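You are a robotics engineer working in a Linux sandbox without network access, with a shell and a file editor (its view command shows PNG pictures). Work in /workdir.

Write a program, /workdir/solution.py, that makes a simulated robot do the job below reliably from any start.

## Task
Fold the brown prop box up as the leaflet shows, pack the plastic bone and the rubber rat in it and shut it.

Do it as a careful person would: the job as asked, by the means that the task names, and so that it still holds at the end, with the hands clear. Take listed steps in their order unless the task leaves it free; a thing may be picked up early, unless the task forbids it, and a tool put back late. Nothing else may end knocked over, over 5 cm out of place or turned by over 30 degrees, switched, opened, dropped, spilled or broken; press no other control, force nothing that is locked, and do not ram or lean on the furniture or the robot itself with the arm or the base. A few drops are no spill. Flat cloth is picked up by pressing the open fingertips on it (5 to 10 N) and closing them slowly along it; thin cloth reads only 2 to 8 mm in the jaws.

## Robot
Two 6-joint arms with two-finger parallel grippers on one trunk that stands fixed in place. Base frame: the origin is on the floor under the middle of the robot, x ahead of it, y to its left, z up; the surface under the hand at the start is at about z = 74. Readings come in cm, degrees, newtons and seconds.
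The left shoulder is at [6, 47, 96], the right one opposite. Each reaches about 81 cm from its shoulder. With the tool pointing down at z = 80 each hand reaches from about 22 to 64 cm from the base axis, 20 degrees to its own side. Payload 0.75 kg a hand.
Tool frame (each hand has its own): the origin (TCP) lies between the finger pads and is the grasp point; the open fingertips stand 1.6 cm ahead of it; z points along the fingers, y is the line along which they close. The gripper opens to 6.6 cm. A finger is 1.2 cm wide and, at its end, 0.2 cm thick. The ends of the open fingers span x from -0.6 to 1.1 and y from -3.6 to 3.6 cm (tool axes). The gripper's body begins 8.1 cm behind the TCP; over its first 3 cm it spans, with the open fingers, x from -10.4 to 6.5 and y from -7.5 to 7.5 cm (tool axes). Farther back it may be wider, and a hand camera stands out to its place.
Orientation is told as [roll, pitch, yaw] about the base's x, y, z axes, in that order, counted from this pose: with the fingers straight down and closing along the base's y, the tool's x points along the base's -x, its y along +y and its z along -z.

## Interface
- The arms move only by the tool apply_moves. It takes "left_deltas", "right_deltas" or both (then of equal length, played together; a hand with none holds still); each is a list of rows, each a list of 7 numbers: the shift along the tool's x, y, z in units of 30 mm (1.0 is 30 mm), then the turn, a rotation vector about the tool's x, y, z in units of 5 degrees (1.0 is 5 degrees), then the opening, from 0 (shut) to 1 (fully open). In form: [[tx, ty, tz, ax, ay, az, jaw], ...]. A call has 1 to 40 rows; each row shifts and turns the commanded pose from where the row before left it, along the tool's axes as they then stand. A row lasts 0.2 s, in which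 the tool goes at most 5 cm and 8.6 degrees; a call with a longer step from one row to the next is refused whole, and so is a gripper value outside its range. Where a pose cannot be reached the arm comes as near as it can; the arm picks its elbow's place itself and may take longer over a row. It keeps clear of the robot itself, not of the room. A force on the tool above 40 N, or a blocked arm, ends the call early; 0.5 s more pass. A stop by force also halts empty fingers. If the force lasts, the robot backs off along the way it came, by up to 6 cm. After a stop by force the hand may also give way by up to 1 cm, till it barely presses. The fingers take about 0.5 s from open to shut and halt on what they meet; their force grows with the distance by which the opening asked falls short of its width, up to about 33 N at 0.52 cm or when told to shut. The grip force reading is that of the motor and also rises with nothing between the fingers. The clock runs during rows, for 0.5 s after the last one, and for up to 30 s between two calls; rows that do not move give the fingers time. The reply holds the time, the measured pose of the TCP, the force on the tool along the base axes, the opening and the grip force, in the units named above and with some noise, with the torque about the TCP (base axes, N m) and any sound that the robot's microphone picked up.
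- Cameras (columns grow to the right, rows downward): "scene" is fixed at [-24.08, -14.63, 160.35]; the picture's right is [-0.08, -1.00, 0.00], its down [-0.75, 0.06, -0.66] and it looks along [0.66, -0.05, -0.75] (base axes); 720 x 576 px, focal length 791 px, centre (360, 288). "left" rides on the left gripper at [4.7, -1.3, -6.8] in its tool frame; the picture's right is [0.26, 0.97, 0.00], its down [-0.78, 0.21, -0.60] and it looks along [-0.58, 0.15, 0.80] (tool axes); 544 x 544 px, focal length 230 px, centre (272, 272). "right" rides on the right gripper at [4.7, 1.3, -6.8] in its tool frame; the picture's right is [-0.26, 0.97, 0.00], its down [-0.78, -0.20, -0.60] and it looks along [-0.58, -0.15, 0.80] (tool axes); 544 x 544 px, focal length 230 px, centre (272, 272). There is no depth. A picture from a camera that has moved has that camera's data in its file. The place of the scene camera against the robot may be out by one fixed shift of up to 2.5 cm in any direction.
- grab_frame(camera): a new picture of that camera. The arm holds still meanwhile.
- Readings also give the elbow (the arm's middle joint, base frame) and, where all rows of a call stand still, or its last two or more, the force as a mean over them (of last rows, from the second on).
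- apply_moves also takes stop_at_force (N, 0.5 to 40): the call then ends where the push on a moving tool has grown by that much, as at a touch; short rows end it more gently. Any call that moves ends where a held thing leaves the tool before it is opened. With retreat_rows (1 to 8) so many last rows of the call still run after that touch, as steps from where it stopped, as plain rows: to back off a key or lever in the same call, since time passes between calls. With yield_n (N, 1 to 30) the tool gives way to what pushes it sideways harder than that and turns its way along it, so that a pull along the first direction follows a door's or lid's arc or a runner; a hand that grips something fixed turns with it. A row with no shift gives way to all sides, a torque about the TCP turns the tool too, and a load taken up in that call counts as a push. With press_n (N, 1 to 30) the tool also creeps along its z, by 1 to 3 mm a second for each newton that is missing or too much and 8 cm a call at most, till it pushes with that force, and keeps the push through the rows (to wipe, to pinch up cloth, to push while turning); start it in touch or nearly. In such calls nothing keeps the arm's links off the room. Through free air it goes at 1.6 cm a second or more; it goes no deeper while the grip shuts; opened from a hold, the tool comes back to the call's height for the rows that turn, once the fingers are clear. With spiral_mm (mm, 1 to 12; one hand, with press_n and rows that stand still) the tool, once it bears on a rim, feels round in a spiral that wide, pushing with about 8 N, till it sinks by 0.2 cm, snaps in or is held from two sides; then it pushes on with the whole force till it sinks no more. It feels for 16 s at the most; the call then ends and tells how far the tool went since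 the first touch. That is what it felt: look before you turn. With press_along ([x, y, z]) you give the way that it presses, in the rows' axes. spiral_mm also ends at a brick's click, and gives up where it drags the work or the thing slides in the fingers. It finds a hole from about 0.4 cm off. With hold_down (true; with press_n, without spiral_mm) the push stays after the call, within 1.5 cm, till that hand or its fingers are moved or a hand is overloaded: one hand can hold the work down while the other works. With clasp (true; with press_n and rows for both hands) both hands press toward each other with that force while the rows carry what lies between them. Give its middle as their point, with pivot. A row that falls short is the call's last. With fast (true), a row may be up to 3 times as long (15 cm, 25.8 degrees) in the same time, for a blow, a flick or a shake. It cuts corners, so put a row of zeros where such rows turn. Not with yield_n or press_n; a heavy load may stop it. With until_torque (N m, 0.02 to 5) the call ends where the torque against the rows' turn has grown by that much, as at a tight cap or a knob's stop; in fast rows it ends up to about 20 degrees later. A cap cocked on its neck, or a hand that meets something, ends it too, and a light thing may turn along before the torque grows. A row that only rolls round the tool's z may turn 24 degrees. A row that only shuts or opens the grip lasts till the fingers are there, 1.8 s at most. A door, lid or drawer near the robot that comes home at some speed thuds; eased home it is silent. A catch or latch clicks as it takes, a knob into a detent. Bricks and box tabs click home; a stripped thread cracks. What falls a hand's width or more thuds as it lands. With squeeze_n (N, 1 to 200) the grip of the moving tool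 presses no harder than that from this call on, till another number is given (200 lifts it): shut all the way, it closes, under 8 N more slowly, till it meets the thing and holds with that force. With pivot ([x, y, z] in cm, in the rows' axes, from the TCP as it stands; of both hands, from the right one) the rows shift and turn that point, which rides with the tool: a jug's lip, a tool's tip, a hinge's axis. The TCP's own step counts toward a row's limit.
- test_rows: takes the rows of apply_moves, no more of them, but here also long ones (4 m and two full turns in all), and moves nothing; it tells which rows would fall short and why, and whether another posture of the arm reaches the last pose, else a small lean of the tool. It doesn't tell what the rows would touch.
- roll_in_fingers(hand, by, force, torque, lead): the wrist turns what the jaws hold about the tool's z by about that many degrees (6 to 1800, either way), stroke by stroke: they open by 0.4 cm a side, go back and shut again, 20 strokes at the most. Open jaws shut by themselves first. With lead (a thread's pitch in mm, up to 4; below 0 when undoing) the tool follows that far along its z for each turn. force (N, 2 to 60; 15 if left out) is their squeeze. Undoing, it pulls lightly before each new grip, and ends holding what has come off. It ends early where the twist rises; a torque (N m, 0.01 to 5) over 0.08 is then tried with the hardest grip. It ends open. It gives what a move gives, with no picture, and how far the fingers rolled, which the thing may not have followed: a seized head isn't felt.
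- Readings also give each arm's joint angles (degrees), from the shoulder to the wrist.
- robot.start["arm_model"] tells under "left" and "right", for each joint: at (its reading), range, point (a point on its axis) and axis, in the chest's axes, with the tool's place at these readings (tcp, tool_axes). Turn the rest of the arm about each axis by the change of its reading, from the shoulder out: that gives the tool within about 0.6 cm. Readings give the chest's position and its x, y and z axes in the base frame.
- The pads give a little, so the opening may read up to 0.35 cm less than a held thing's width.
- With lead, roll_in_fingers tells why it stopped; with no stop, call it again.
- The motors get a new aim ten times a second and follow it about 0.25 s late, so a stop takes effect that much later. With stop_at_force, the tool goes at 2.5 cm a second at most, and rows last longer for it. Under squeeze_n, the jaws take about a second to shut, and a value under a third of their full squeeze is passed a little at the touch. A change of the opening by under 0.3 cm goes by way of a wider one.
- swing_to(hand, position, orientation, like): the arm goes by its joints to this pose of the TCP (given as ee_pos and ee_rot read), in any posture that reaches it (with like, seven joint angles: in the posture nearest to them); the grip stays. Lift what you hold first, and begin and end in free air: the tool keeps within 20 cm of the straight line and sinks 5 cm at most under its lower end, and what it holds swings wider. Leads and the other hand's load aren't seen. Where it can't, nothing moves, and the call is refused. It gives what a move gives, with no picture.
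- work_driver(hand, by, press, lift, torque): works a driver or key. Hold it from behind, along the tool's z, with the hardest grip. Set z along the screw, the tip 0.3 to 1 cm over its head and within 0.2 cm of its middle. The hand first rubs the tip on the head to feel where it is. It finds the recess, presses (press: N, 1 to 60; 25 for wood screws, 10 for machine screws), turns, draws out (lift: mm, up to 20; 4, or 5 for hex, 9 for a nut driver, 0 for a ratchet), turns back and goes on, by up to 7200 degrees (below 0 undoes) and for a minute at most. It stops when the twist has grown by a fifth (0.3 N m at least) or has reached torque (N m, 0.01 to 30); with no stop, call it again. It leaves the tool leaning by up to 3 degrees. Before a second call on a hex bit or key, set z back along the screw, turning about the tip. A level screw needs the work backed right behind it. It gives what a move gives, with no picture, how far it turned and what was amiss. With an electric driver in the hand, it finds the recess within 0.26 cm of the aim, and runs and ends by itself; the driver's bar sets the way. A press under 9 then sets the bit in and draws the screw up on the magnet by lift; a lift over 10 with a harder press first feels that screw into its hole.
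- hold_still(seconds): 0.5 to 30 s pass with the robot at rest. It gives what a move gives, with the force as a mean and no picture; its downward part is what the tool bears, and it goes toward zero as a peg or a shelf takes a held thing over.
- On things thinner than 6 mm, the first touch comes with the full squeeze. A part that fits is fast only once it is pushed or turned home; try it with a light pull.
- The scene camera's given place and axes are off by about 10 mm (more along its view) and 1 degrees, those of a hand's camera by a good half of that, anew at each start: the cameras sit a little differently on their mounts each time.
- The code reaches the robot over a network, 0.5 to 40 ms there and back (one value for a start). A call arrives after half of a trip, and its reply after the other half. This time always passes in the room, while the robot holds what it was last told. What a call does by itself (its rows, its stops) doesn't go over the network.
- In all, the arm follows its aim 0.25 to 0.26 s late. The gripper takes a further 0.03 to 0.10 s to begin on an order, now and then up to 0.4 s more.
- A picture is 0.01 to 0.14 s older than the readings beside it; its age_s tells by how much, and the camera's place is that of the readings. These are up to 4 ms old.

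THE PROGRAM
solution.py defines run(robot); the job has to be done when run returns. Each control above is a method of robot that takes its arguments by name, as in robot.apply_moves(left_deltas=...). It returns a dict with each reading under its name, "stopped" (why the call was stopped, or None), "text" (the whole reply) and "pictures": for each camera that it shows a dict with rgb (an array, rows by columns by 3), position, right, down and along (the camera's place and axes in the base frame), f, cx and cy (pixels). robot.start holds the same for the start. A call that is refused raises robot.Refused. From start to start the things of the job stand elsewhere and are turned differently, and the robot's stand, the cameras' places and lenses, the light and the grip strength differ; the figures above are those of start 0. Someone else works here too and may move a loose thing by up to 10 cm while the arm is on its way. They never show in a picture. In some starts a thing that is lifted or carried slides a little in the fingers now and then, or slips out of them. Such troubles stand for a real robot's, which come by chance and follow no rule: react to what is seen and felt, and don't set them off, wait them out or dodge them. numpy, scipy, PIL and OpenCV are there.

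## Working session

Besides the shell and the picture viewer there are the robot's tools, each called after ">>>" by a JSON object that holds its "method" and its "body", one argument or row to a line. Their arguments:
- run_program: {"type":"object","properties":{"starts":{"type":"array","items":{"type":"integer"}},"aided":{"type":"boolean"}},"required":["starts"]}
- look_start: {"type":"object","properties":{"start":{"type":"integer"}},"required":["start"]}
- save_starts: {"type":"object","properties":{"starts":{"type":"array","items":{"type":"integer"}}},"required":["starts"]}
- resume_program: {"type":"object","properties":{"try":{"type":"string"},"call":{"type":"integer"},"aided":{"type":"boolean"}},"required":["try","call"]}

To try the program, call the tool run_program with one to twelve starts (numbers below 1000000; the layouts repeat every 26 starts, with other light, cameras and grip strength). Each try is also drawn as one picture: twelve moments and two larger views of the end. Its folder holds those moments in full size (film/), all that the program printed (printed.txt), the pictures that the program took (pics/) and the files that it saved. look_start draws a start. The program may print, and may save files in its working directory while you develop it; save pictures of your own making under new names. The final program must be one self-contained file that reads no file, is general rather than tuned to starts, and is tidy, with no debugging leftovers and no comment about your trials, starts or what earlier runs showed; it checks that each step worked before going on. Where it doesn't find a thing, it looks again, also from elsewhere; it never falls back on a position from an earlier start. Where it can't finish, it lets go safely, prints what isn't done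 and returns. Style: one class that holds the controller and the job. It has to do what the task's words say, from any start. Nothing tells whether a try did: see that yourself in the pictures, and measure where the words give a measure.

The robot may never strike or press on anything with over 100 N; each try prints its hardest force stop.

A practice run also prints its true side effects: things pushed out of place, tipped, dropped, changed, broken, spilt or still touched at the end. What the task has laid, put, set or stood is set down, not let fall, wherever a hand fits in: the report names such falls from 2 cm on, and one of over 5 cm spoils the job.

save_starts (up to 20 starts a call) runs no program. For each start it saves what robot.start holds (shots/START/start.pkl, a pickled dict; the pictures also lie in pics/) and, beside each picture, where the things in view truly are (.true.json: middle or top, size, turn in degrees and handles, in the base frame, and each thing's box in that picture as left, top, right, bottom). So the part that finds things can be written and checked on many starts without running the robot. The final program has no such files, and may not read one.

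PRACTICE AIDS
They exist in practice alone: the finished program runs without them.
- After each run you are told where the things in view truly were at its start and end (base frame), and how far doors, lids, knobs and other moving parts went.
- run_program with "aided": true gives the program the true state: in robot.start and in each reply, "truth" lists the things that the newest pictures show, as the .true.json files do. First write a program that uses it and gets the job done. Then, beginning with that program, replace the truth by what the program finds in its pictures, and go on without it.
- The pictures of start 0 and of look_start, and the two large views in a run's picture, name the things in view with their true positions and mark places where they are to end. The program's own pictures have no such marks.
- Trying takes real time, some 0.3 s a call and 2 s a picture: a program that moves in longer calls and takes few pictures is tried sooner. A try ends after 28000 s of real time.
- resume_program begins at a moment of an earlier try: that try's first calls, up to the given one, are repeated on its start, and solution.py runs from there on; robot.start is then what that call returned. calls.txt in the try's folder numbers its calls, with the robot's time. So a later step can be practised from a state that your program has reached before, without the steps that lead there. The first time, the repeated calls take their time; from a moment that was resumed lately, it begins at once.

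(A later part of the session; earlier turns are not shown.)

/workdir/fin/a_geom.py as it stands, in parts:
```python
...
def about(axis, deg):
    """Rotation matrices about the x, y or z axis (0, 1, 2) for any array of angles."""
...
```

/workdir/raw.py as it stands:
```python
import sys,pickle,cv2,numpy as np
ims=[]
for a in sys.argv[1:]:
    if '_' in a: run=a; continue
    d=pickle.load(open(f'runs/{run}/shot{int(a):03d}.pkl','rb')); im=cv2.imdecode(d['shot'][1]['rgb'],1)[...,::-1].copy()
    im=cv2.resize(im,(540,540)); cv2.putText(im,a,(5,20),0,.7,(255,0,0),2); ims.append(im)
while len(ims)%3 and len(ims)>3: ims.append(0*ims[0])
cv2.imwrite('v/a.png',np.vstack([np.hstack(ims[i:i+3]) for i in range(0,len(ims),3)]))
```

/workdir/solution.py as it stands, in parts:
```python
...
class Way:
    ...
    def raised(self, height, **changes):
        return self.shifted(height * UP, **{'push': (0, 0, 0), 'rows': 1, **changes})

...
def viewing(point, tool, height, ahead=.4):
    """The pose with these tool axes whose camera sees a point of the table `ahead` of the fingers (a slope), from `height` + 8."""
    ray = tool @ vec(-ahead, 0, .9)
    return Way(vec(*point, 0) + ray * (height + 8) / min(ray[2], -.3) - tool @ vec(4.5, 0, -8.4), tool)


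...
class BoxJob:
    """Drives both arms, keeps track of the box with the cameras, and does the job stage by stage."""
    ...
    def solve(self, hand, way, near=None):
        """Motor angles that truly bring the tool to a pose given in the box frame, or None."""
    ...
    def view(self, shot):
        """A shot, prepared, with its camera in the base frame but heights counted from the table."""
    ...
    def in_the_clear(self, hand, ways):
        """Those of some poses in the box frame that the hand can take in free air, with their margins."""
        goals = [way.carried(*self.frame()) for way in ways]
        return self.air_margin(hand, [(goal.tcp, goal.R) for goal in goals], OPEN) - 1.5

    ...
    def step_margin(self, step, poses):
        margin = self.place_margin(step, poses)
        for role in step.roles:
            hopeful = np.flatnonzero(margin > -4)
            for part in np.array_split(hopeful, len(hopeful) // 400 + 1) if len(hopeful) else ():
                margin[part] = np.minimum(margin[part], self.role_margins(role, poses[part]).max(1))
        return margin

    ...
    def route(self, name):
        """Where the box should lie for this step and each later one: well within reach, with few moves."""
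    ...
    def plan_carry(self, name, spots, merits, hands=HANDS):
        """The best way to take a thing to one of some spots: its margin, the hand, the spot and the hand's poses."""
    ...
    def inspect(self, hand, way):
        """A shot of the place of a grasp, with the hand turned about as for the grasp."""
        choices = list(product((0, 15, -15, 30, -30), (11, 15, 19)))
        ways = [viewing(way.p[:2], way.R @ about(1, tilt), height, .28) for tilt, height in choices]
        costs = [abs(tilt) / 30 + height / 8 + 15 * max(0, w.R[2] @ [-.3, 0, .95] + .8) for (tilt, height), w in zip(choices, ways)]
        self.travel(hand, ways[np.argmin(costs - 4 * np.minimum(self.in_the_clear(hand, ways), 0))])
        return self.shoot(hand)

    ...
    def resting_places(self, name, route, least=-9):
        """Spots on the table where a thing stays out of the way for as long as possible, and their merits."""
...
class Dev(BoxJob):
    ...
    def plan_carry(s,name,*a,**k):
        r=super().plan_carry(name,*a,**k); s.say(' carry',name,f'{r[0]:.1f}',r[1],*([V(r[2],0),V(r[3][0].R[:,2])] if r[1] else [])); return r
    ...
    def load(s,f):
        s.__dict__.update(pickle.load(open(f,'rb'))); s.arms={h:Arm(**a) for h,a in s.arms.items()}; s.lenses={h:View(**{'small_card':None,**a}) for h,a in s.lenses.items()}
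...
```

```bash
cd /workdir; cat > t54.py <<'E'
import pickle,glob,numpy as np,os,types,traceback
import solution as S
os.makedirs('/tmp/w',exist_ok=True); os.chdir('/tmp/w')
start=pickle.load(open('/workdir/shots/0/start.pkl','rb'))
s=S.Dev(types.SimpleNamespace(start=start)); s.load('/workdir/runs/081_start28/state592.pkl')
name=S.RAT; print(s.items)
m,hand,spot,ways=s.plan_carry(name,*s.resting_places(name,s.route('lid')))
way=ways[0]
from itertools import product
choices = list(product((0, 15, -15, 30, -30), (11, 15, 19)))
W=[S.viewing(way.p[:2], way.R @ S.about(1, tilt), height, .28) for tilt, height in choices]
costs = [abs(tilt) / 30 + height / 8 + 15 * max(0, w.R[2] @ [-.3, 0, .95] + .8) for (tilt, height), w in zip(choices, W)]
cl=s.in_the_clear(hand,W)
for c,w,k,x in zip(choices,W,costs,cl): print(c,round(k,1),round(x,1),round(k-4*min(x,0),1),s.solve(hand,w))
print([s.solve(hand,w) for w in ways], s.solve(hand,way.raised(-7.5)))
s=S.Dev(types.SimpleNamespace(start=start)); s.load('/workdir/runs/081_start42/state46.pkl')
print(s.state[66:69], s.step_margin(s.steps['right side'],s.state[66:69][None]))
E
python3 t54.py; sed -n '/^def joint_margin/,/^def /p' fin/a_geom.py; grep -n "JOINT_RANGE =" -A2 fin/a_geom.py
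```

```text
{'rubber rat': array([ 60. ,  15.7, 162. ]), 'plastic bone': array([ 45.7,  12. , 120. ])}
(0, 11) 8.2 0.9 8.2 [-93.08  31.07  87.51  47.06  89.82 -95.98]
(0, 15) 8.7 4.7 8.7 [-104.81   34.69   72.73   42.45  105.34  -95.63]
(0, 19) 9.2 -0.2 9.9 [-114.59   47.11   42.41   43.46  123.    -89.83]
(15, 11) 5.6 -1.6 11.8 [-63.03  40.14  68.46  41.41  78.94 -67.93]
(15, 15) 6.1 -1.7 13.0 [-69.54  36.6   66.87  39.75  86.93 -69.26]
(15, 19) 6.6 1.0 6.6 [-76.08  35.4   61.2   38.56  96.34 -69.8 ]
(-15, 11) 12.1 -8.8 47.5 [-110.27   43.24   97.59   50.21   90.46 -121.45]
(-15, 15) 12.6 -7.3 41.8 [-123.26   50.08   78.21   41.37  105.76 -118.75]
(-15, 19) 13.1 -5.8 36.2 [-132.86   67.     38.59   41.18  123.   -109.39]
(30, 11) 3.5 -0.4 5.0 None
(30, 15) 4.0 -0.6 6.5 None
(30, 19) 4.5 -1.9 12.1 None
(-30, 11) 16.2 -27.3 125.3 [-117.84   66.69   97.59   54.68   89.32 -142.37]
(-30, 15) 16.7 -31.6 143.2 [-132.25   67.     76.8    41.85  102.04 -136.07]
(-30, 19) 17.2 -36.0 161.2 None
[array([-45.24,  51.39,  67.19,  63.44,  54.69, -71.99]), array([-48.47,  44.31,  81.59,  69.21,  50.17, -79.59]), array([-52.08,  38.67,  93.1 ,  74.87,  47.14, -86.51]), array([-56.12,  33.98, 102.7 ,  80.2 ,  45.22, -92.9 ]), array([-60.67,  30.03, 110.81,  84.9 ,  44.21, -98.69]), array([ -65.76,   26.72,  117.65,   88.72,   43.91, -103.73]), array([ -71.43,   24.  ,  123.3 ,   91.46,   44.14, -107.94])] [-45.28  60.53  64.87  68.07  51.98 -79.8 ]
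[ 40.06 -18.71   5.06] [2.68]
def joint_margin(q):
    return np.minimum(q - JOINT_RANGE[:, 0], JOINT_RANGE[:, 1] - q).min(-1)


def read_pose(hand, reply):
95:JOINT_RANGE = np.array([[-175, 175], [-104, 70], [2, 178], [-175, 175], [-105, 126], [-175, 175.]])
96-DOWN = np.diag([-1., 1, -1])
97-FLANGE = np.array([[0, 0, 1], [0, 1, 0], [-1, 0, 0.]])
```

```bash
cd /workdir; python3 - <<'E'
import pickle,glob,numpy as np
np.set_printoptions(precision=0,suppress=True)
for f in sorted(glob.glob('runs/081_start37/shot*.pkl')):
    n=int(f.split('shot')[1][:-4])
    if 495<n<830:
        d=pickle.load(open(f,'rb')); c,p,q=d['shot']; print(n,c,q,np.array(p['position']))
for f in sorted(glob.glob('runs/081_start37/state*.pkl')):
    d=pickle.load(open(f,'rb')); print(f,d['arms']['right']['q'],d['arms']['left']['q'])
E
awk '/^#749/{f=1} /== 16 /{f=0} f' runs/081_start37/log.txt | grep -v 'would meet the other' | cut -c1-150 | head -40; python3 raw.py 081_start37 524 528 533 561 567 572
```

```text
499 right [ 31.   9.  96. -16.  68.  31.] [ 39. -27. 103.]
502 left [-28.  25.  88.  -4.  42. -51.] [47. 19. 97.]
511 left [-36.  34.  71.  15.  62. -17.] [47. 19. 96.]
513 left [-32.  37.  74.   9.  44. -75.] [52. 14. 93.]
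520 left [-46.  57.  49. -38.  64.  39.] [39.  2. 87.]
524 left [-40.  62.  27. -28.  94.  33.] [44.  9. 93.]
528 left [-44.  14. 110.  18.  56. -90.] [32. 19. 93.]
530 left [-36.  30.  83.   7.  88. -10.] [37. 24. 96.]
533 right [ 74.  52.  46. -10.  43. 103.] [22. 18. 96.]
561 left [-35.  33.  78.   7.  90.  -8.] [39. 23. 96.]
564 right [ 72.  53.  43.  -8.  45. 101.] [24. 18. 97.]
567 left [-43.  15. 107.  18.  56. -82.] [34. 19. 93.]
569 left [-35.  34.  76.   7.  91.  -8.] [39. 23. 96.]
572 right [71. 53. 43. -7. 45. 99.] [25. 18. 97.]
627 left [-35.  35.  78.   8.  89.  -8.] [39. 23. 95.]
630 right [ 72.  53.  44.  -8.  44. 101.] [23. 18. 96.]
633 left [-43.  16. 108.  18.  56. -83.] [34. 19. 92.]
635 left [-35.  34.  76.   7.  91.  -8.] [39. 23. 96.]
638 right [ 72.  53.  43.  -8.  44. 100.] [24. 18. 97.]
690 left [-35.  34.  76.   8.  91.  -8.] [39. 23. 96.]
693 right [ 72.  52.  44.  -8.  44. 100.] [24. 18. 97.]
696 left [-42.  15. 107.  18.  56. -82.] [34. 19. 93.]
698 left [-35.  34.  76.   8.  91.  -8.] [39. 23. 96.]
701 right [ 72.  53.  42.  -8.  44. 100.] [24. 18. 97.]
753 left [-36.  34.  77.   8.  91.  -9.] [39. 23. 96.]
756 right [ 72.  53.  42.  -8.  45. 101.] [23. 18. 97.]
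759 left [-33.  39.  63. -11.  96.  55.] [44. 23. 97.]
761 left [-44.  16. 106.  18.  59. -89.] [34. 18. 93.]
763 left [-36.  33.  78.   7.  90.  -9.] [38. 23. 96.]
766 right [ 73.  51.  47.  -9.  43. 102.] [23. 18. 97.]
769 left [-33.  40.  63. -11.  96.  55.] [44. 23. 97.]
776 left [-49.  58.  44. -16.  55.  34.] [43.  1. 86.]
780 left [-49.  54.  39.  -6.  76.  29.] [42.  5. 93.]
783 right [ 51.  36.  70.  -2.  72. 136.] [40. -2. 95.]
795 right [ 53.  19.  99.  -2.  61. 143.] [33. -9. 95.]
797 right [ 21.  -0. 111.  35.  51.   3.] [ 35. -26. 104.]
799 left [-45.  28. 105. -73.  32.  14.] [30.  7. 91.]
807 right [ 20.   3. 109.  29.  50.   5.] [ 37. -27. 103.]
runs/081_start37/state0.pkl [55. 32. 53.  0. 96. 55.] [-38.  -4. 104.   0.  80. -38.]
runs/081_start37/state152.pkl [ 40.  16. 113. -12.  55. -48.] [-56. -17. 114.   0.  83.  34.]
runs/081_start37/state17.pkl [ 43.  12.  84.  26.  64. 125.] [-56. -17. 114.   0.  83.  34.]
runs/081_start37/state175.pkl [ 40.  23. 100. -12.  46.  70.] [-56. -17. 114.   0.  83.  34.]
runs/081_start37/state194.pkl [ 46.  25. 100.   0.  74.  -6.] [-56. -17. 114.   0.  83.  34.]
runs/081_start37/state221.pkl [ 35.  10. 113. -14.  49.  39.] [-56. -17. 114.   0.  83.  34.]
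runs/081_start37/state239.pkl [ 26.  14. 117.  12.  64.  46.] [-56. -17. 114.   0.  83.  34.]
runs/081_start37/state291.pkl [48. 39. 79. 39. 51. 21.] [-44.  14. 120. -52.  28.  -7.]
runs/081_start37/state31.pkl [ 37.  50.  44.  10. 100. 162.] [-56. -17. 114.   0.  83.  34.]
runs/081_start37/state345.pkl [ 56.  29.  83.   3.  48. 137.] [-56. -17. 114.   0.  83.  34.]
runs/081_start37/state397.pkl [ 27.  24. 100. -15.  59. -57.] [-56. -17. 114.   0.  83.  34.]
runs/081_start37/state437.pkl [ 41.  16. 106. -13.  63. 130.] [-56. -17. 114.   0.  83.  34.]
runs/081_start37/state483.pkl [ 29.  13. 104.  -8.  50.  28.] [-56. -17. 114.   0.  83.  34.]
runs/081_start37/state499.pkl [ 31.  10.  95. -15.  68.  31.] [ -54.   43.   68.    3.   47. -151.]
runs/081_start37/state524.pkl [  5. -24. 118.   0.  86.   5.] [-40.  64.  22. -28.  96.  31.]
runs/081_start37/state780.pkl [  5. -24. 118.   0.  86.   5.] [-49.  53.  41.  -7.  74.  30.]
runs/081_start37/state92.pkl [ 51.   8. 103.  -9.  75. 144.] [-56. -17. 114.   0.  83.  34.]
#749     l (2.2,31.6,9.2) e(0.2,-0.9,8.6) r(-0.6,0.1,-0.5) j0.0 w0.0 F(-4,4,2) 
#750     l (2.3,31.6,10.3) e(0.1,0.0,0.0) r(0.1,-0.2,0.3) j1.8 w1.8 F(-2,3,-11) 
#753   sight plastic bone False  
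#756   sight plastic bone False  
#759   sight plastic bone True (42.8,25.8,36.0) (-0.1,-0.5,2.0)
#759  carry plastic bone 0.8 left (46,-7,-76) (0.4,0.3,-0.9)
#759  carry plastic bone 0.8 left (46,-7,-76) (0.4,0.3,-0.9)
#761   sight plastic bone False  
#763   sight plastic bone False  
#766   sight plastic bone False  
#769   sight plastic bone True (42.8,25.8,36.0) (-0.1,-0.5,2.0)
#769  carry plastic bone 0.8 left (46,-7,-76) (0.4,0.3,-0.9)
#771     l (0.5,31.1,4.0) e(-0.1,0.3,0.3) r(-0.3,0.5,0.0) j6.6 w6.6 F(4,-4,7) 
#772     l (1.4,31.8,0.6) e(-0.3,0.3,0.0) r(0.4,0.6,-0.5) j6.6 w6.6 F(-11,9,7) 
#773     l (1.6,31.6,0.6) e(-0.1,0.1,0.0) r(0.7,0.3,-0.2) j0.0 w1.4 F(-3,3,3) 
#774     l (1.4,31.5,7.9) e(-0.3,0.0,-0.2) r(0.3,0.4,0.1) j0.0 w1.4 F(-1,3,-11) 
#775     l (2.4,-1.2,7.5) e(-0.2,0.1,-0.6) r(1.2,0.8,0.2) j0.0 w1.4 F(-16,20,2) 
#776   look l ok 66:0.89 (43,-6,4)e(-0.2,-0.5,-0.3) 
#777     l (2.7,-1.3,0.9) e(0.1,0.0,-0.1) r(0.6,0.3,0.6) j0.0 w1.4 F(-18,24,7) 
#778     l (2.6,-1.3,10.4) e(0.0,0.0,-0.6) r(1.2,0.5,0.4) j6.6 w6.6 F(-3,4,-8) 
#780   look l ok 177:0.86 (43,-6,4)e(-0.1,-0.4,-0.2) 
#780   sight plastic bone True (45.8,-7.8,102.0) (-0.3,-0.8,-3.0)
```

View /workdir/v/a.png

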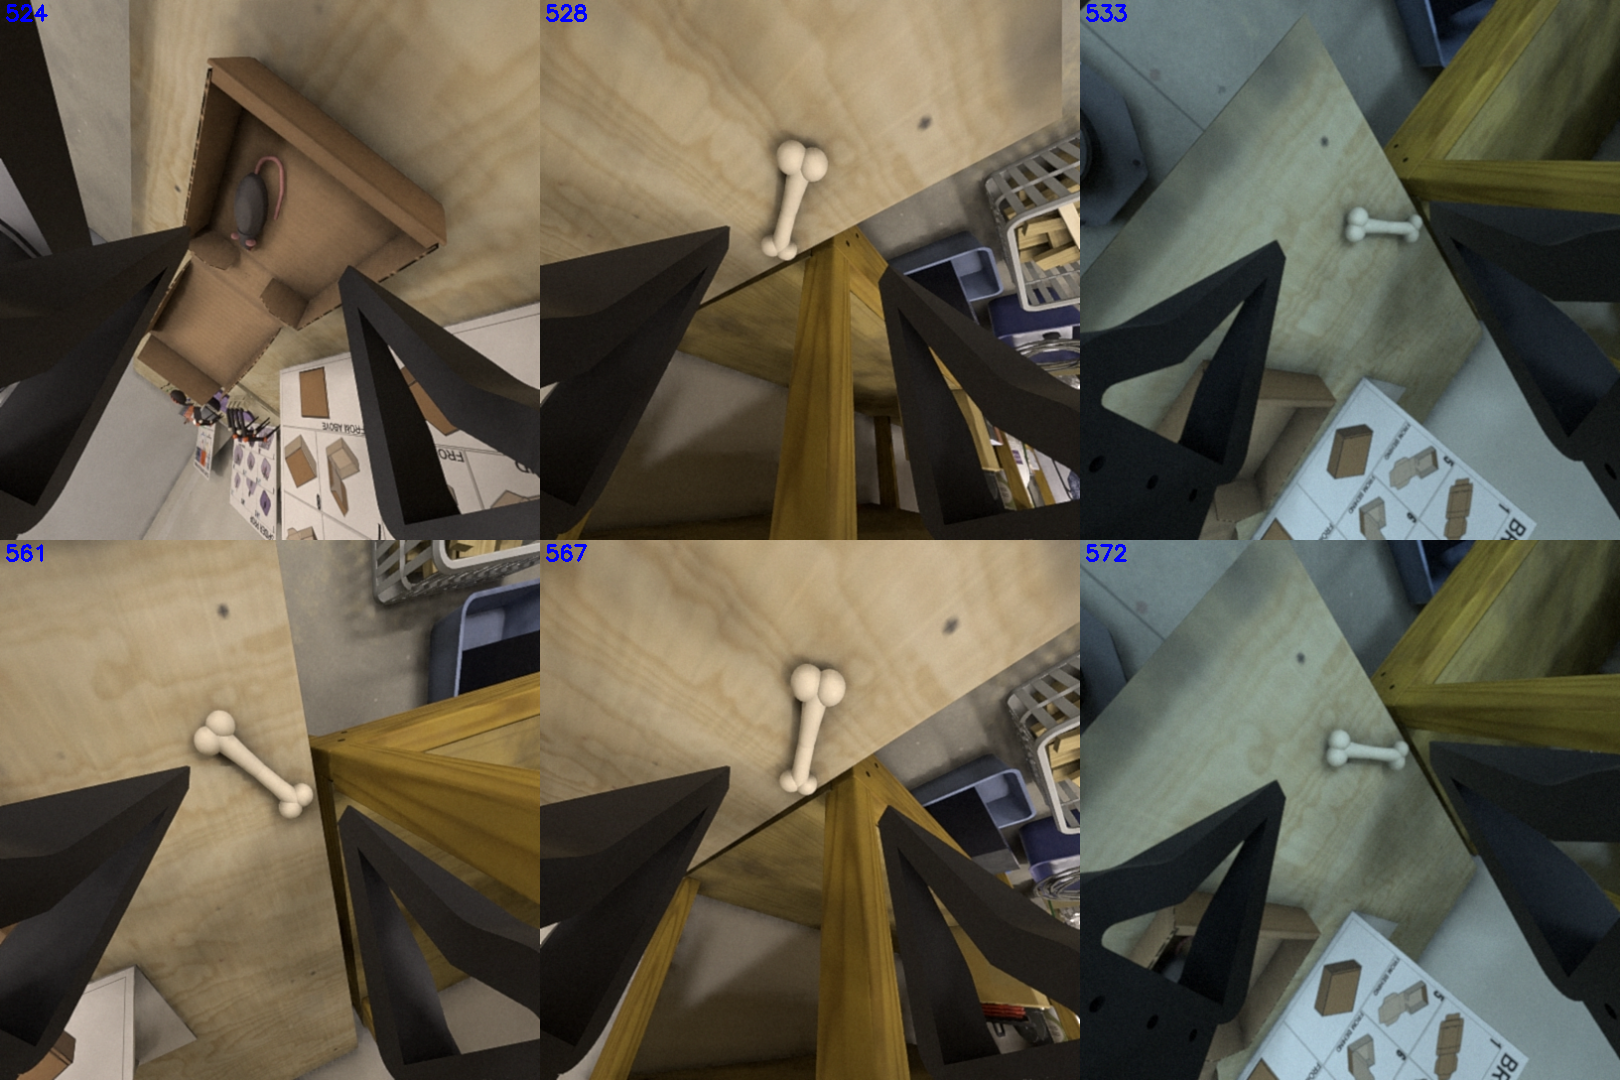

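```bash
cd /workdir; sed -n '/^def item_points/,$p' fin/b_vision.py; grep -n "ITEM_SEEN" fin/*.py | head -2; sed -n '/^def prepare/,/^def [a-z_]*(/p' fin/b_vision.py; grep -h 'sight' runs/08[1]*/log.txt runs/079*/log.txt | awk '{print $3,$4,$5}' | sort | uniq -c
```

```text
fin/c_room.py:8:ITEM_SEEN = .66     # the least likeness that counts as a sighting
fin/g_plan.py:94:        self.items = {name: pose for name, (score, pose) in sightings.items() if score > ITEM_SEEN}
def prepare(picture, table):
    tint, warmth, light = (x - np.float32(t) for x, t in zip(log_colours(picture['rgb']), table))
    grey = cv2.blur(tint, (3, 3)) < .07 - .1 * (light + .7)
    dark = ((light < -.65) & grey | (light < -1.9)).astype(np.uint8)
    thin, thick = (cv2.morphologyEx(dark, cv2.MORPH_OPEN, np.ones((n, n))) for n in (5, 13))
    hidden = cv2.dilate(thin & cv2.dilate(thick, np.ones((41, 41))), np.ones((9, 9))).astype(np.float32)
    card = np.clip((tint + .05 * np.clip(light, -.3, .6)) / (CARD_TINT - .01), 0, 1)
    slopes = cv2.merge([cv2.Sobel(x, -1, *d, scale=1 / 8) for x in (card, light) for d in ((1, 0), (0, 1))])
    flutes = cv2.GaussianBlur(cv2.morphologyEx(light, cv2.MORPH_BLACKHAT, np.ones((7, 7))), (0, 0), 1.5)
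    card = (2 * card - 1) * (1 - hidden)
    return View(picture['f'], vec(picture['cx'] - .5, picture['cy'] - .5), tint, warmth, light, hidden,
                card, cv2.resize(card, None, fx=.25, fy=.25, interpolation=cv2.INTER_AREA), slopes, flutes)


def sample(image, pixels, outside=0):
     22 plastic bone False
     72 plastic bone True
     14 rubber rat False
     60 rubber rat True
```

```bash
cd /workdir; cat fin/c_room.py | sed -n 1,50p; sed -n '/^def log_colours/,/^def prepare/p' fin/b_vision.py; grep -h -B3 'sight.*False' runs/081*/log.txt runs/079*/log.txt | grep -B1 'sight.*False' | grep -v '^--' | cut -c1-90 | head -80
```

```text
# ---------------------------------------------------------------- seeing the table and the loose things

BONE, RAT = 'plastic bone', 'rubber rat'
ITEM_SHAPES = {BONE: [(x, 0, .8) for x in np.arange(-4, 4.1, .25)] + [(x, y, 1.15) for x in (-5.05, 5.05) for y in (-.85, .85)],
               RAT: [(x, 0, 1.85 - .075 * x * x) for x in np.arange(-3.5, 3.6, .25)]}     # discs: x, y, radius
ITEM_SEEN = .66     # the least likeness that counts as a sighting
PLAN_MIDDLE, PLAN_HALF = vec(45, -10), 65      # the floor plan has one cell per cm


def is_table(view):
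    """Where a picture shows the table top or card."""
    warmth = cv2.blur(view.warmth, (5, 5))
    return ((warmth > -.085) & (warmth < .24) & (view.hidden < .1)).astype(np.float32)


def find_item(view, name, middle, half):
    """The best match for a loose thing within `half` of `middle`: its likeness (to 1) and (x, y, yaw)."""
    step, size = .3, 28
    dark = cv2.morphologyEx((view.light < -.75).astype(np.uint8), cv2.MORPH_OPEN, np.ones((3, 3)))
    parts = cv2.connectedComponents(dark)[1]
    own = np.isin(parts, np.r_[parts[[0, -1]].ravel(), parts[:, [0, -1]].ravel()]) & (parts > 0)
    feature = np.maximum(view.light, -.15) - 2 * view.warmth if name == BONE else np.minimum(-view.light, 1.1) - 2 * view.warmth
    reach = (int(half / step) + size) * step
    feature, shown, ground = (table_grid(view, x.astype(np.float32), middle, reach, step, 1.3) for x in (feature, ~own, is_table(view)))
    cells = np.moveaxis(np.mgrid[-size:size + 1, -size:size + 1], 0, -1) * step
    discs, best = np.array(ITEM_SHAPES[name]), (0, None)
    for yaw in range(0, 180, 6):
        outside = (np.linalg.norm(cells[:, :, None] - discs[:, :2] @ about(2, yaw)[:2, :2].T, axis=-1) - discs[:, 2]).min(-1)
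        window, shape = outside < 2, np.clip(.5 - outside / .5, 0, 1)
        shape = window * (shape - shape[window].mean())

        def average(image, kernel):
            return cv2.matchTemplate(image, (kernel / abs(kernel).sum()).astype(np.float32), cv2.TM_CCORR)

        variance = np.maximum(average(feature ** 2, window) - average(feature, window) ** 2, 0) + (.06 if name == BONE else .2) ** 2
        score = average(feature, shape) * abs(shape[window]).mean() / shape[window].std() / np.sqrt(variance)
        score *= (average(shown, outside < .3) > .97) * np.minimum(1, .5 + average(ground, window & (outside > 1)))
        at = np.unravel_index(score.argmax(), score.shape)
        if score[at] > best[0]:
            best = score[at], vec(*(middle + (vec(*at) + size) * step - reach), yaw)
    return best


def item_points(pose):
    """Points along a loose thing's middle line; it reaches about 2.3 cm from them."""
    return pose[:2] + np.arange(-4, 4.1, 2)[:, None] * polar(pose[2])


def log_colours(rgb):
    image = cv2.log(cv2.GaussianBlur(rgb.astype(np.float32), (0, 0), .8) + 4)
    return image[..., 0] - image[..., 1], image[..., 0] - image[..., 2], image.mean(2)


def table_colour(rgb, where):
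    """Tint, warmth and brightness of the table top, from pixels that show both table and card."""
    tint, warmth, light = (x[where] for x in log_colours(rgb))
    usable = (light > np.percentile(light, 85) - .5) & (warmth - tint > .1)
    bins = np.arange(-.1, .4, .005)
    counts = np.convolve(np.histogram(tint[usable], bins)[0], np.hanning(7), 'same')
    gap = round(CARD_TINT / .005)
    table = usable & (abs(tint - bins[np.argmax(counts[:-gap] * counts[gap:])]) < .025)
    return vec(*(np.median(x[table]) for x in (tint, warmth, light))) if table.sum() > 500 else None


@dataclass
class View:
    """A picture, prepared for fitting; `axes` (rows: right, down, along) and `eye` are in the box frame."""
    f: float
    centre: np.ndarray
    tint: np.ndarray
    warmth: np.ndarray
    light: np.ndarray
    hidden: np.ndarray
    card: np.ndarray
    small_card: np.ndarray
    slopes: np.ndarray
    flutes: np.ndarray
    axes: np.ndarray = None
    eye: np.ndarray = None

    def project(self, points):
        local = (points - self.eye) @ self.axes.T
        return local[..., :2] / np.maximum(local[..., 2:], .3) * self.f + self.centre, local

    def rays(self, pixels):
        flat = (pixels - self.centre) / self.f
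        return unit(np.concatenate([flat, np.ones(flat.shape[:-1] + (1,))], -1) @ self.axes)

    def moved(self, change):
        return replace(self, eye=self.eye + change[:3], axes=self.axes @ turn(change[3:6]).T)


def prepare(picture, table):
#453     l (20.8,11.2,9.9) e(0.1,0.0,-0.1) r(-0.2,0.0,0.1) j1.8 w1.8 F(0,-1,-8) 
#455   sight rubber rat False  
#458   sight rubber rat False  
#487   look l ok 84:0.88 (39,-5,9)e(0.0,-0.3,-1.0) 
#487   sight plastic bone False  
#524   look l ok 182:0.94 (43,-6,4)e(-0.1,-0.5,-0.2) 
#524   sight rubber rat False  
#526   ! stopped in row 3 (left): F at 40 N  (1.5,8.6,12.9)
#528   sight plastic bone False  
#530   sight plastic bone False  
#558     l (2.2,31.8,10.2) e(0.1,-0.1,0.2) r(0.1,0.1,0.0) j1.8 w1.8 F(-1,3,-12) 
#561   sight plastic bone False  
#564  carry plastic bone 0.8 left (46,-7,-76) (0.4,0.2,-0.9)
#567   sight plastic bone False  
#569   sight plastic bone False  
#624   ! right OUT: row 1 (row 1: the arm would meet the other arm; short by 3.6 cm and 0.
#627   sight plastic bone False  
#630  carry plastic bone 0.8 left (46,-7,-76) (0.4,0.2,-0.9)
#633   sight plastic bone False  
#635   sight plastic bone False  
#687     l (2.5,31.5,10.7) e(0.2,-0.1,0.3) r(0.1,0.0,-0.1) j1.8 w1.8 F(-2,2,-10) 
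#690   sight plastic bone False  
#693  carry plastic bone 0.8 left (46,-7,-76) (0.4,0.2,-0.9)
#696   sight plastic bone False  
#698   sight plastic bone False  
#750     l (2.3,31.6,10.3) e(0.1,0.0,0.0) r(0.1,-0.2,0.3) j1.8 w1.8 F(-2,3,-11) 
#753   sight plastic bone False  
#756   sight plastic bone False  
#759  carry plastic bone 0.8 left (46,-7,-76) (0.4,0.3,-0.9)
#761   sight plastic bone False  
#763   sight plastic bone False  
#766   sight plastic bone False  
#551   look l ok 205:0.92 (40,-7,8)e(0.0,-0.1,-0.2) 
#551   sight rubber rat False  
#539   look l ok 177:0.90 (44,-7,5)e(0.3,0.3,0.3) lfe=87~7/90 rfe=87~7/90 fw=91~1/89 wt=91
#539   sight rubber rat False  
#552   look l ok 100:0.98 (44,-7,5)e(0.3,0.4,0.2) lfe=85~2/90 rfe=86~1/90 wt=91~5/91 iw=87
#552   sight plastic bone False  
#548   look r ok 119:0.89 (45,-7,5)e(0.3,0.7,0.6) lfe=84~1/90 rfe=84~1/90
#548   sight rubber rat False  
#633   look r ok 129:0.90 (42,-5,10)e(0.1,0.3,0.1) 
#633   sight rubber rat False  
#647   look l ok 96:0.92 (42,-5,10)e(0.0,0.5,0.2) 
#647   sight plastic bone False  
#535   look l ok 98:0.95 (43,-6,4)e(0.9,0.6,0.8) lfe=82~1/90 wt=91~5/95 iw=87~5/85
#535   sight plastic bone False  
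#609  carry rubber rat 0.4 right (28,-44,90) (0.7,0.3,-0.6)
#611   sight rubber rat False  
#657   look r ok 70:0.81 85:0.98 (42,-8,6)e(0.0,0.3,-0.7) ls=90~1/89 rs=89~2/90 lfe=86~3/9
#657   sight rubber rat False  
#488   look l ok 179:0.92 (40,-8,2)e(0.6,0.0,0.0) 
#488   sight rubber rat False  
#581   look l ok 174:0.94 (42,-9,5)e(0.8,-0.2,-0.3) 
#581   sight rubber rat False  
#607   look r ok 148:0.89 (42,-9,5)e(0.8,-0.3,-0.1) 
#607   sight plastic bone False  
#565     l (23.1,12.7,11.7) e(0.1,-0.3,1.7) r(-1.3,-0.7,-0.1) j5.4 w5.4 F(1,-2,-9) 
#567   sight rubber rat False  
#570  carry rubber rat 2.7 left (37,-9,273) (0.5,0.1,-0.9)
#573   sight rubber rat False  
#586   look l ok 220:0.84 (34,-9,13)e(0.3,0.0,-0.7) 
#586   sight rubber rat False  
#599   look l ok 179:0.98 (34,-9,13)e(0.1,-0.1,-0.7) 
#599   sight plastic bone False  
```

```bash
cd /workdir; cat > t55.py <<'E'
import pickle,glob,re,sys,numpy as np,cv2,inspect
import solution as S
src=inspect.getsource(S.find_item).replace("def find_item","def f2").replace("    reach = (int","    feature = np.maximum(feature, -.15)\n    reach = (int")
exec(src,S.__dict__)
def job(d):
    s=S.BoxJob.__new__(S.BoxJob); s.state=d['state'].copy(); s.doubt=d['doubt'].copy(); s.colours=dict(d['colours']); s.lenses={}; return s
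rows=[]
for run in sorted(glob.glob('runs/081_*')+glob.glob('runs/079_*'))[int(sys.argv[1])::2]:
    for l in open(run+'/log.txt'):
        m=re.match(r'#(\d+) +sight (\w+ \w+) (\w+)',l)
        if not m: continue
        try: d=pickle.load(open(f'{run}/shot{int(m[1]):03d}.pkl','rb'))
        except Exception: continue
        c,p,q=d['shot']; p=dict(p); p['rgb']=cv2.imdecode(p['rgb'],1); v=job(d).view((c,p,q)); t=d['T'].get(m[2])
        if not t or not v: continue
        t=np.array(t['centre'][:2]); inbox=np.linalg.norm(t-d['state'][66:68])<8; o=[]
        for f in (S.find_item,S.f2):
            sc,ps=f(v,m[2],t.round(),12); o+=[sc,99 if ps is None else np.linalg.norm(ps[:2]-t)]
        if min(o[0],o[2])<.72 or max(o[1],o[3])>1.6: print(run[5:],m[1],m[2][-4:],'box' if inbox else '   ',np.round(o,2))
E
(timeout 200 python3 t55.py 0 > /tmp/a0 & timeout 200 python3 t55.py 1 > /tmp/a1; wait); cat /tmp/a0 /tmp/a1
```

```text
079_start13 274 bone     [0.72 0.51 0.73 0.51]
079_start13 633  rat box [ 0.07 13.35  0.07 13.35]
079_start13 647 bone box [ 0.38  9.78  0.34 10.21]
079_start19 611  rat     [ 0.28 12.76  0.28 12.76]
079_start19 657  rat box [ 0.05 11.66  0.05 11.66]
079_start21 268 bone     [0.67 0.36 0.67 0.36]
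079_start36 488  rat box [ 0.53 12.01  0.53 12.01]
079_start40 581  rat box [ 0.19 11.95  0.19 11.95]
079_start40 607 bone box [ 0.17 12.52  0.   12.23]
081_start26 301 bone     [0.71 0.89 0.74 1.06]
081_start26 601 bone     [0.69 0.51 0.74 0.51]
081_start31 473  rat     [0.85 1.71 0.85 1.71]
081_start31 484  rat     [0.87 1.65 0.87 1.65]
081_start31 486  rat     [0.86 1.65 0.86 1.65]
081_start37 524  rat box [ 0.49 10.97  0.49 10.97]
081_start37 528 bone     [0.65 0.5  0.84 0.4 ]
081_start37 530 bone     [0.54 0.32 0.85 0.32]
081_start37 533 bone     [0.67 1.   0.87 1.  ]
081_start37 561 bone     [0.54 0.32 0.85 0.32]
081_start37 564 bone     [0.68 0.7  0.88 0.7 ]
081_start37 567 bone     [0.62 0.5  0.84 0.32]
081_start37 569 bone     [0.53 0.32 0.85 0.32]
081_start37 572 bone     [0.67 0.7  0.88 0.7 ]
081_start37 627 bone     [0.52 0.32 0.86 0.32]
081_start37 630 bone     [0.68 0.7  0.88 0.7 ]
081_start37 633 bone     [0.64 0.5  0.85 0.5 ]
081_start37 635 bone     [0.53 0.32 0.84 0.32]
081_start37 638 bone     [0.68 0.7  0.88 0.7 ]
081_start37 690 bone     [0.53 0.32 0.84 0.32]
081_start37 693 bone     [0.69 0.7  0.88 0.7 ]
081_start37 696 bone     [0.63 0.5  0.84 0.5 ]
081_start37 698 bone     [0.53 0.32 0.84 0.32]
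081_start37 701 bone     [0.66 0.76 0.88 0.7 ]
081_start37 753 bone     [0.53 0.32 0.84 0.32]
081_start37 756 bone     [0.66 0.7  0.88 0.7 ]
081_start37 759 bone     [0.67 0.63 0.79 0.32]
081_start37 761 bone     [0.62 0.5  0.84 0.32]
081_start37 763 bone     [0.53 0.32 0.86 0.32]
081_start37 766 bone     [0.66 0.7  0.88 0.7 ]
081_start37 769 bone     [0.71 0.32 0.79 0.32]
081_start46 551  rat box [ 0.16 11.62  0.16 11.62]
079_start18 524 bone     [0.7  0.82 0.73 0.82]
079_start18 535 bone box [0.58 0.72 0.51 0.72]
079_start51 277 bone     [0.7  0.54 0.72 0.54]
079_start51 287 bone     [0.7  0.63 0.69 0.63]
079_start8 285 bone     [0.71 0.28 0.72 0.28]
079_start8 567  rat     [ 0.39 15.98  0.4  15.98]
079_start8 570  rat     [0.68 1.34 0.68 1.34]
079_start8 573  rat     [0.61 1.5  0.61 1.5 ]
079_start8 586  rat box [ 0.11 16.98  0.11 16.98]
079_start8 599 bone box [0.18 9.79 0.18 9.79]
081_start33 455  rat     [ 0.2  14.09  0.19 14.09]
081_start33 458  rat     [ 0.43 12.11  0.43 12.11]
081_start33 476 bone     [0.71 0.41 0.74 0.41]
081_start33 487 bone box [0.34 4.12 0.3  4.41]
081_start47 257 bone     [0.7  0.5  0.74 0.5 ]
081_start47 539  rat box [ 0 99  0 99]
081_start47 552 bone box [0.38 8.56 0.31 8.65]
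081_start51 249 bone     [0.67 0.28 0.69 0.28]
081_start51 548  rat box [0.18 2.55 0.18 2.55]
```

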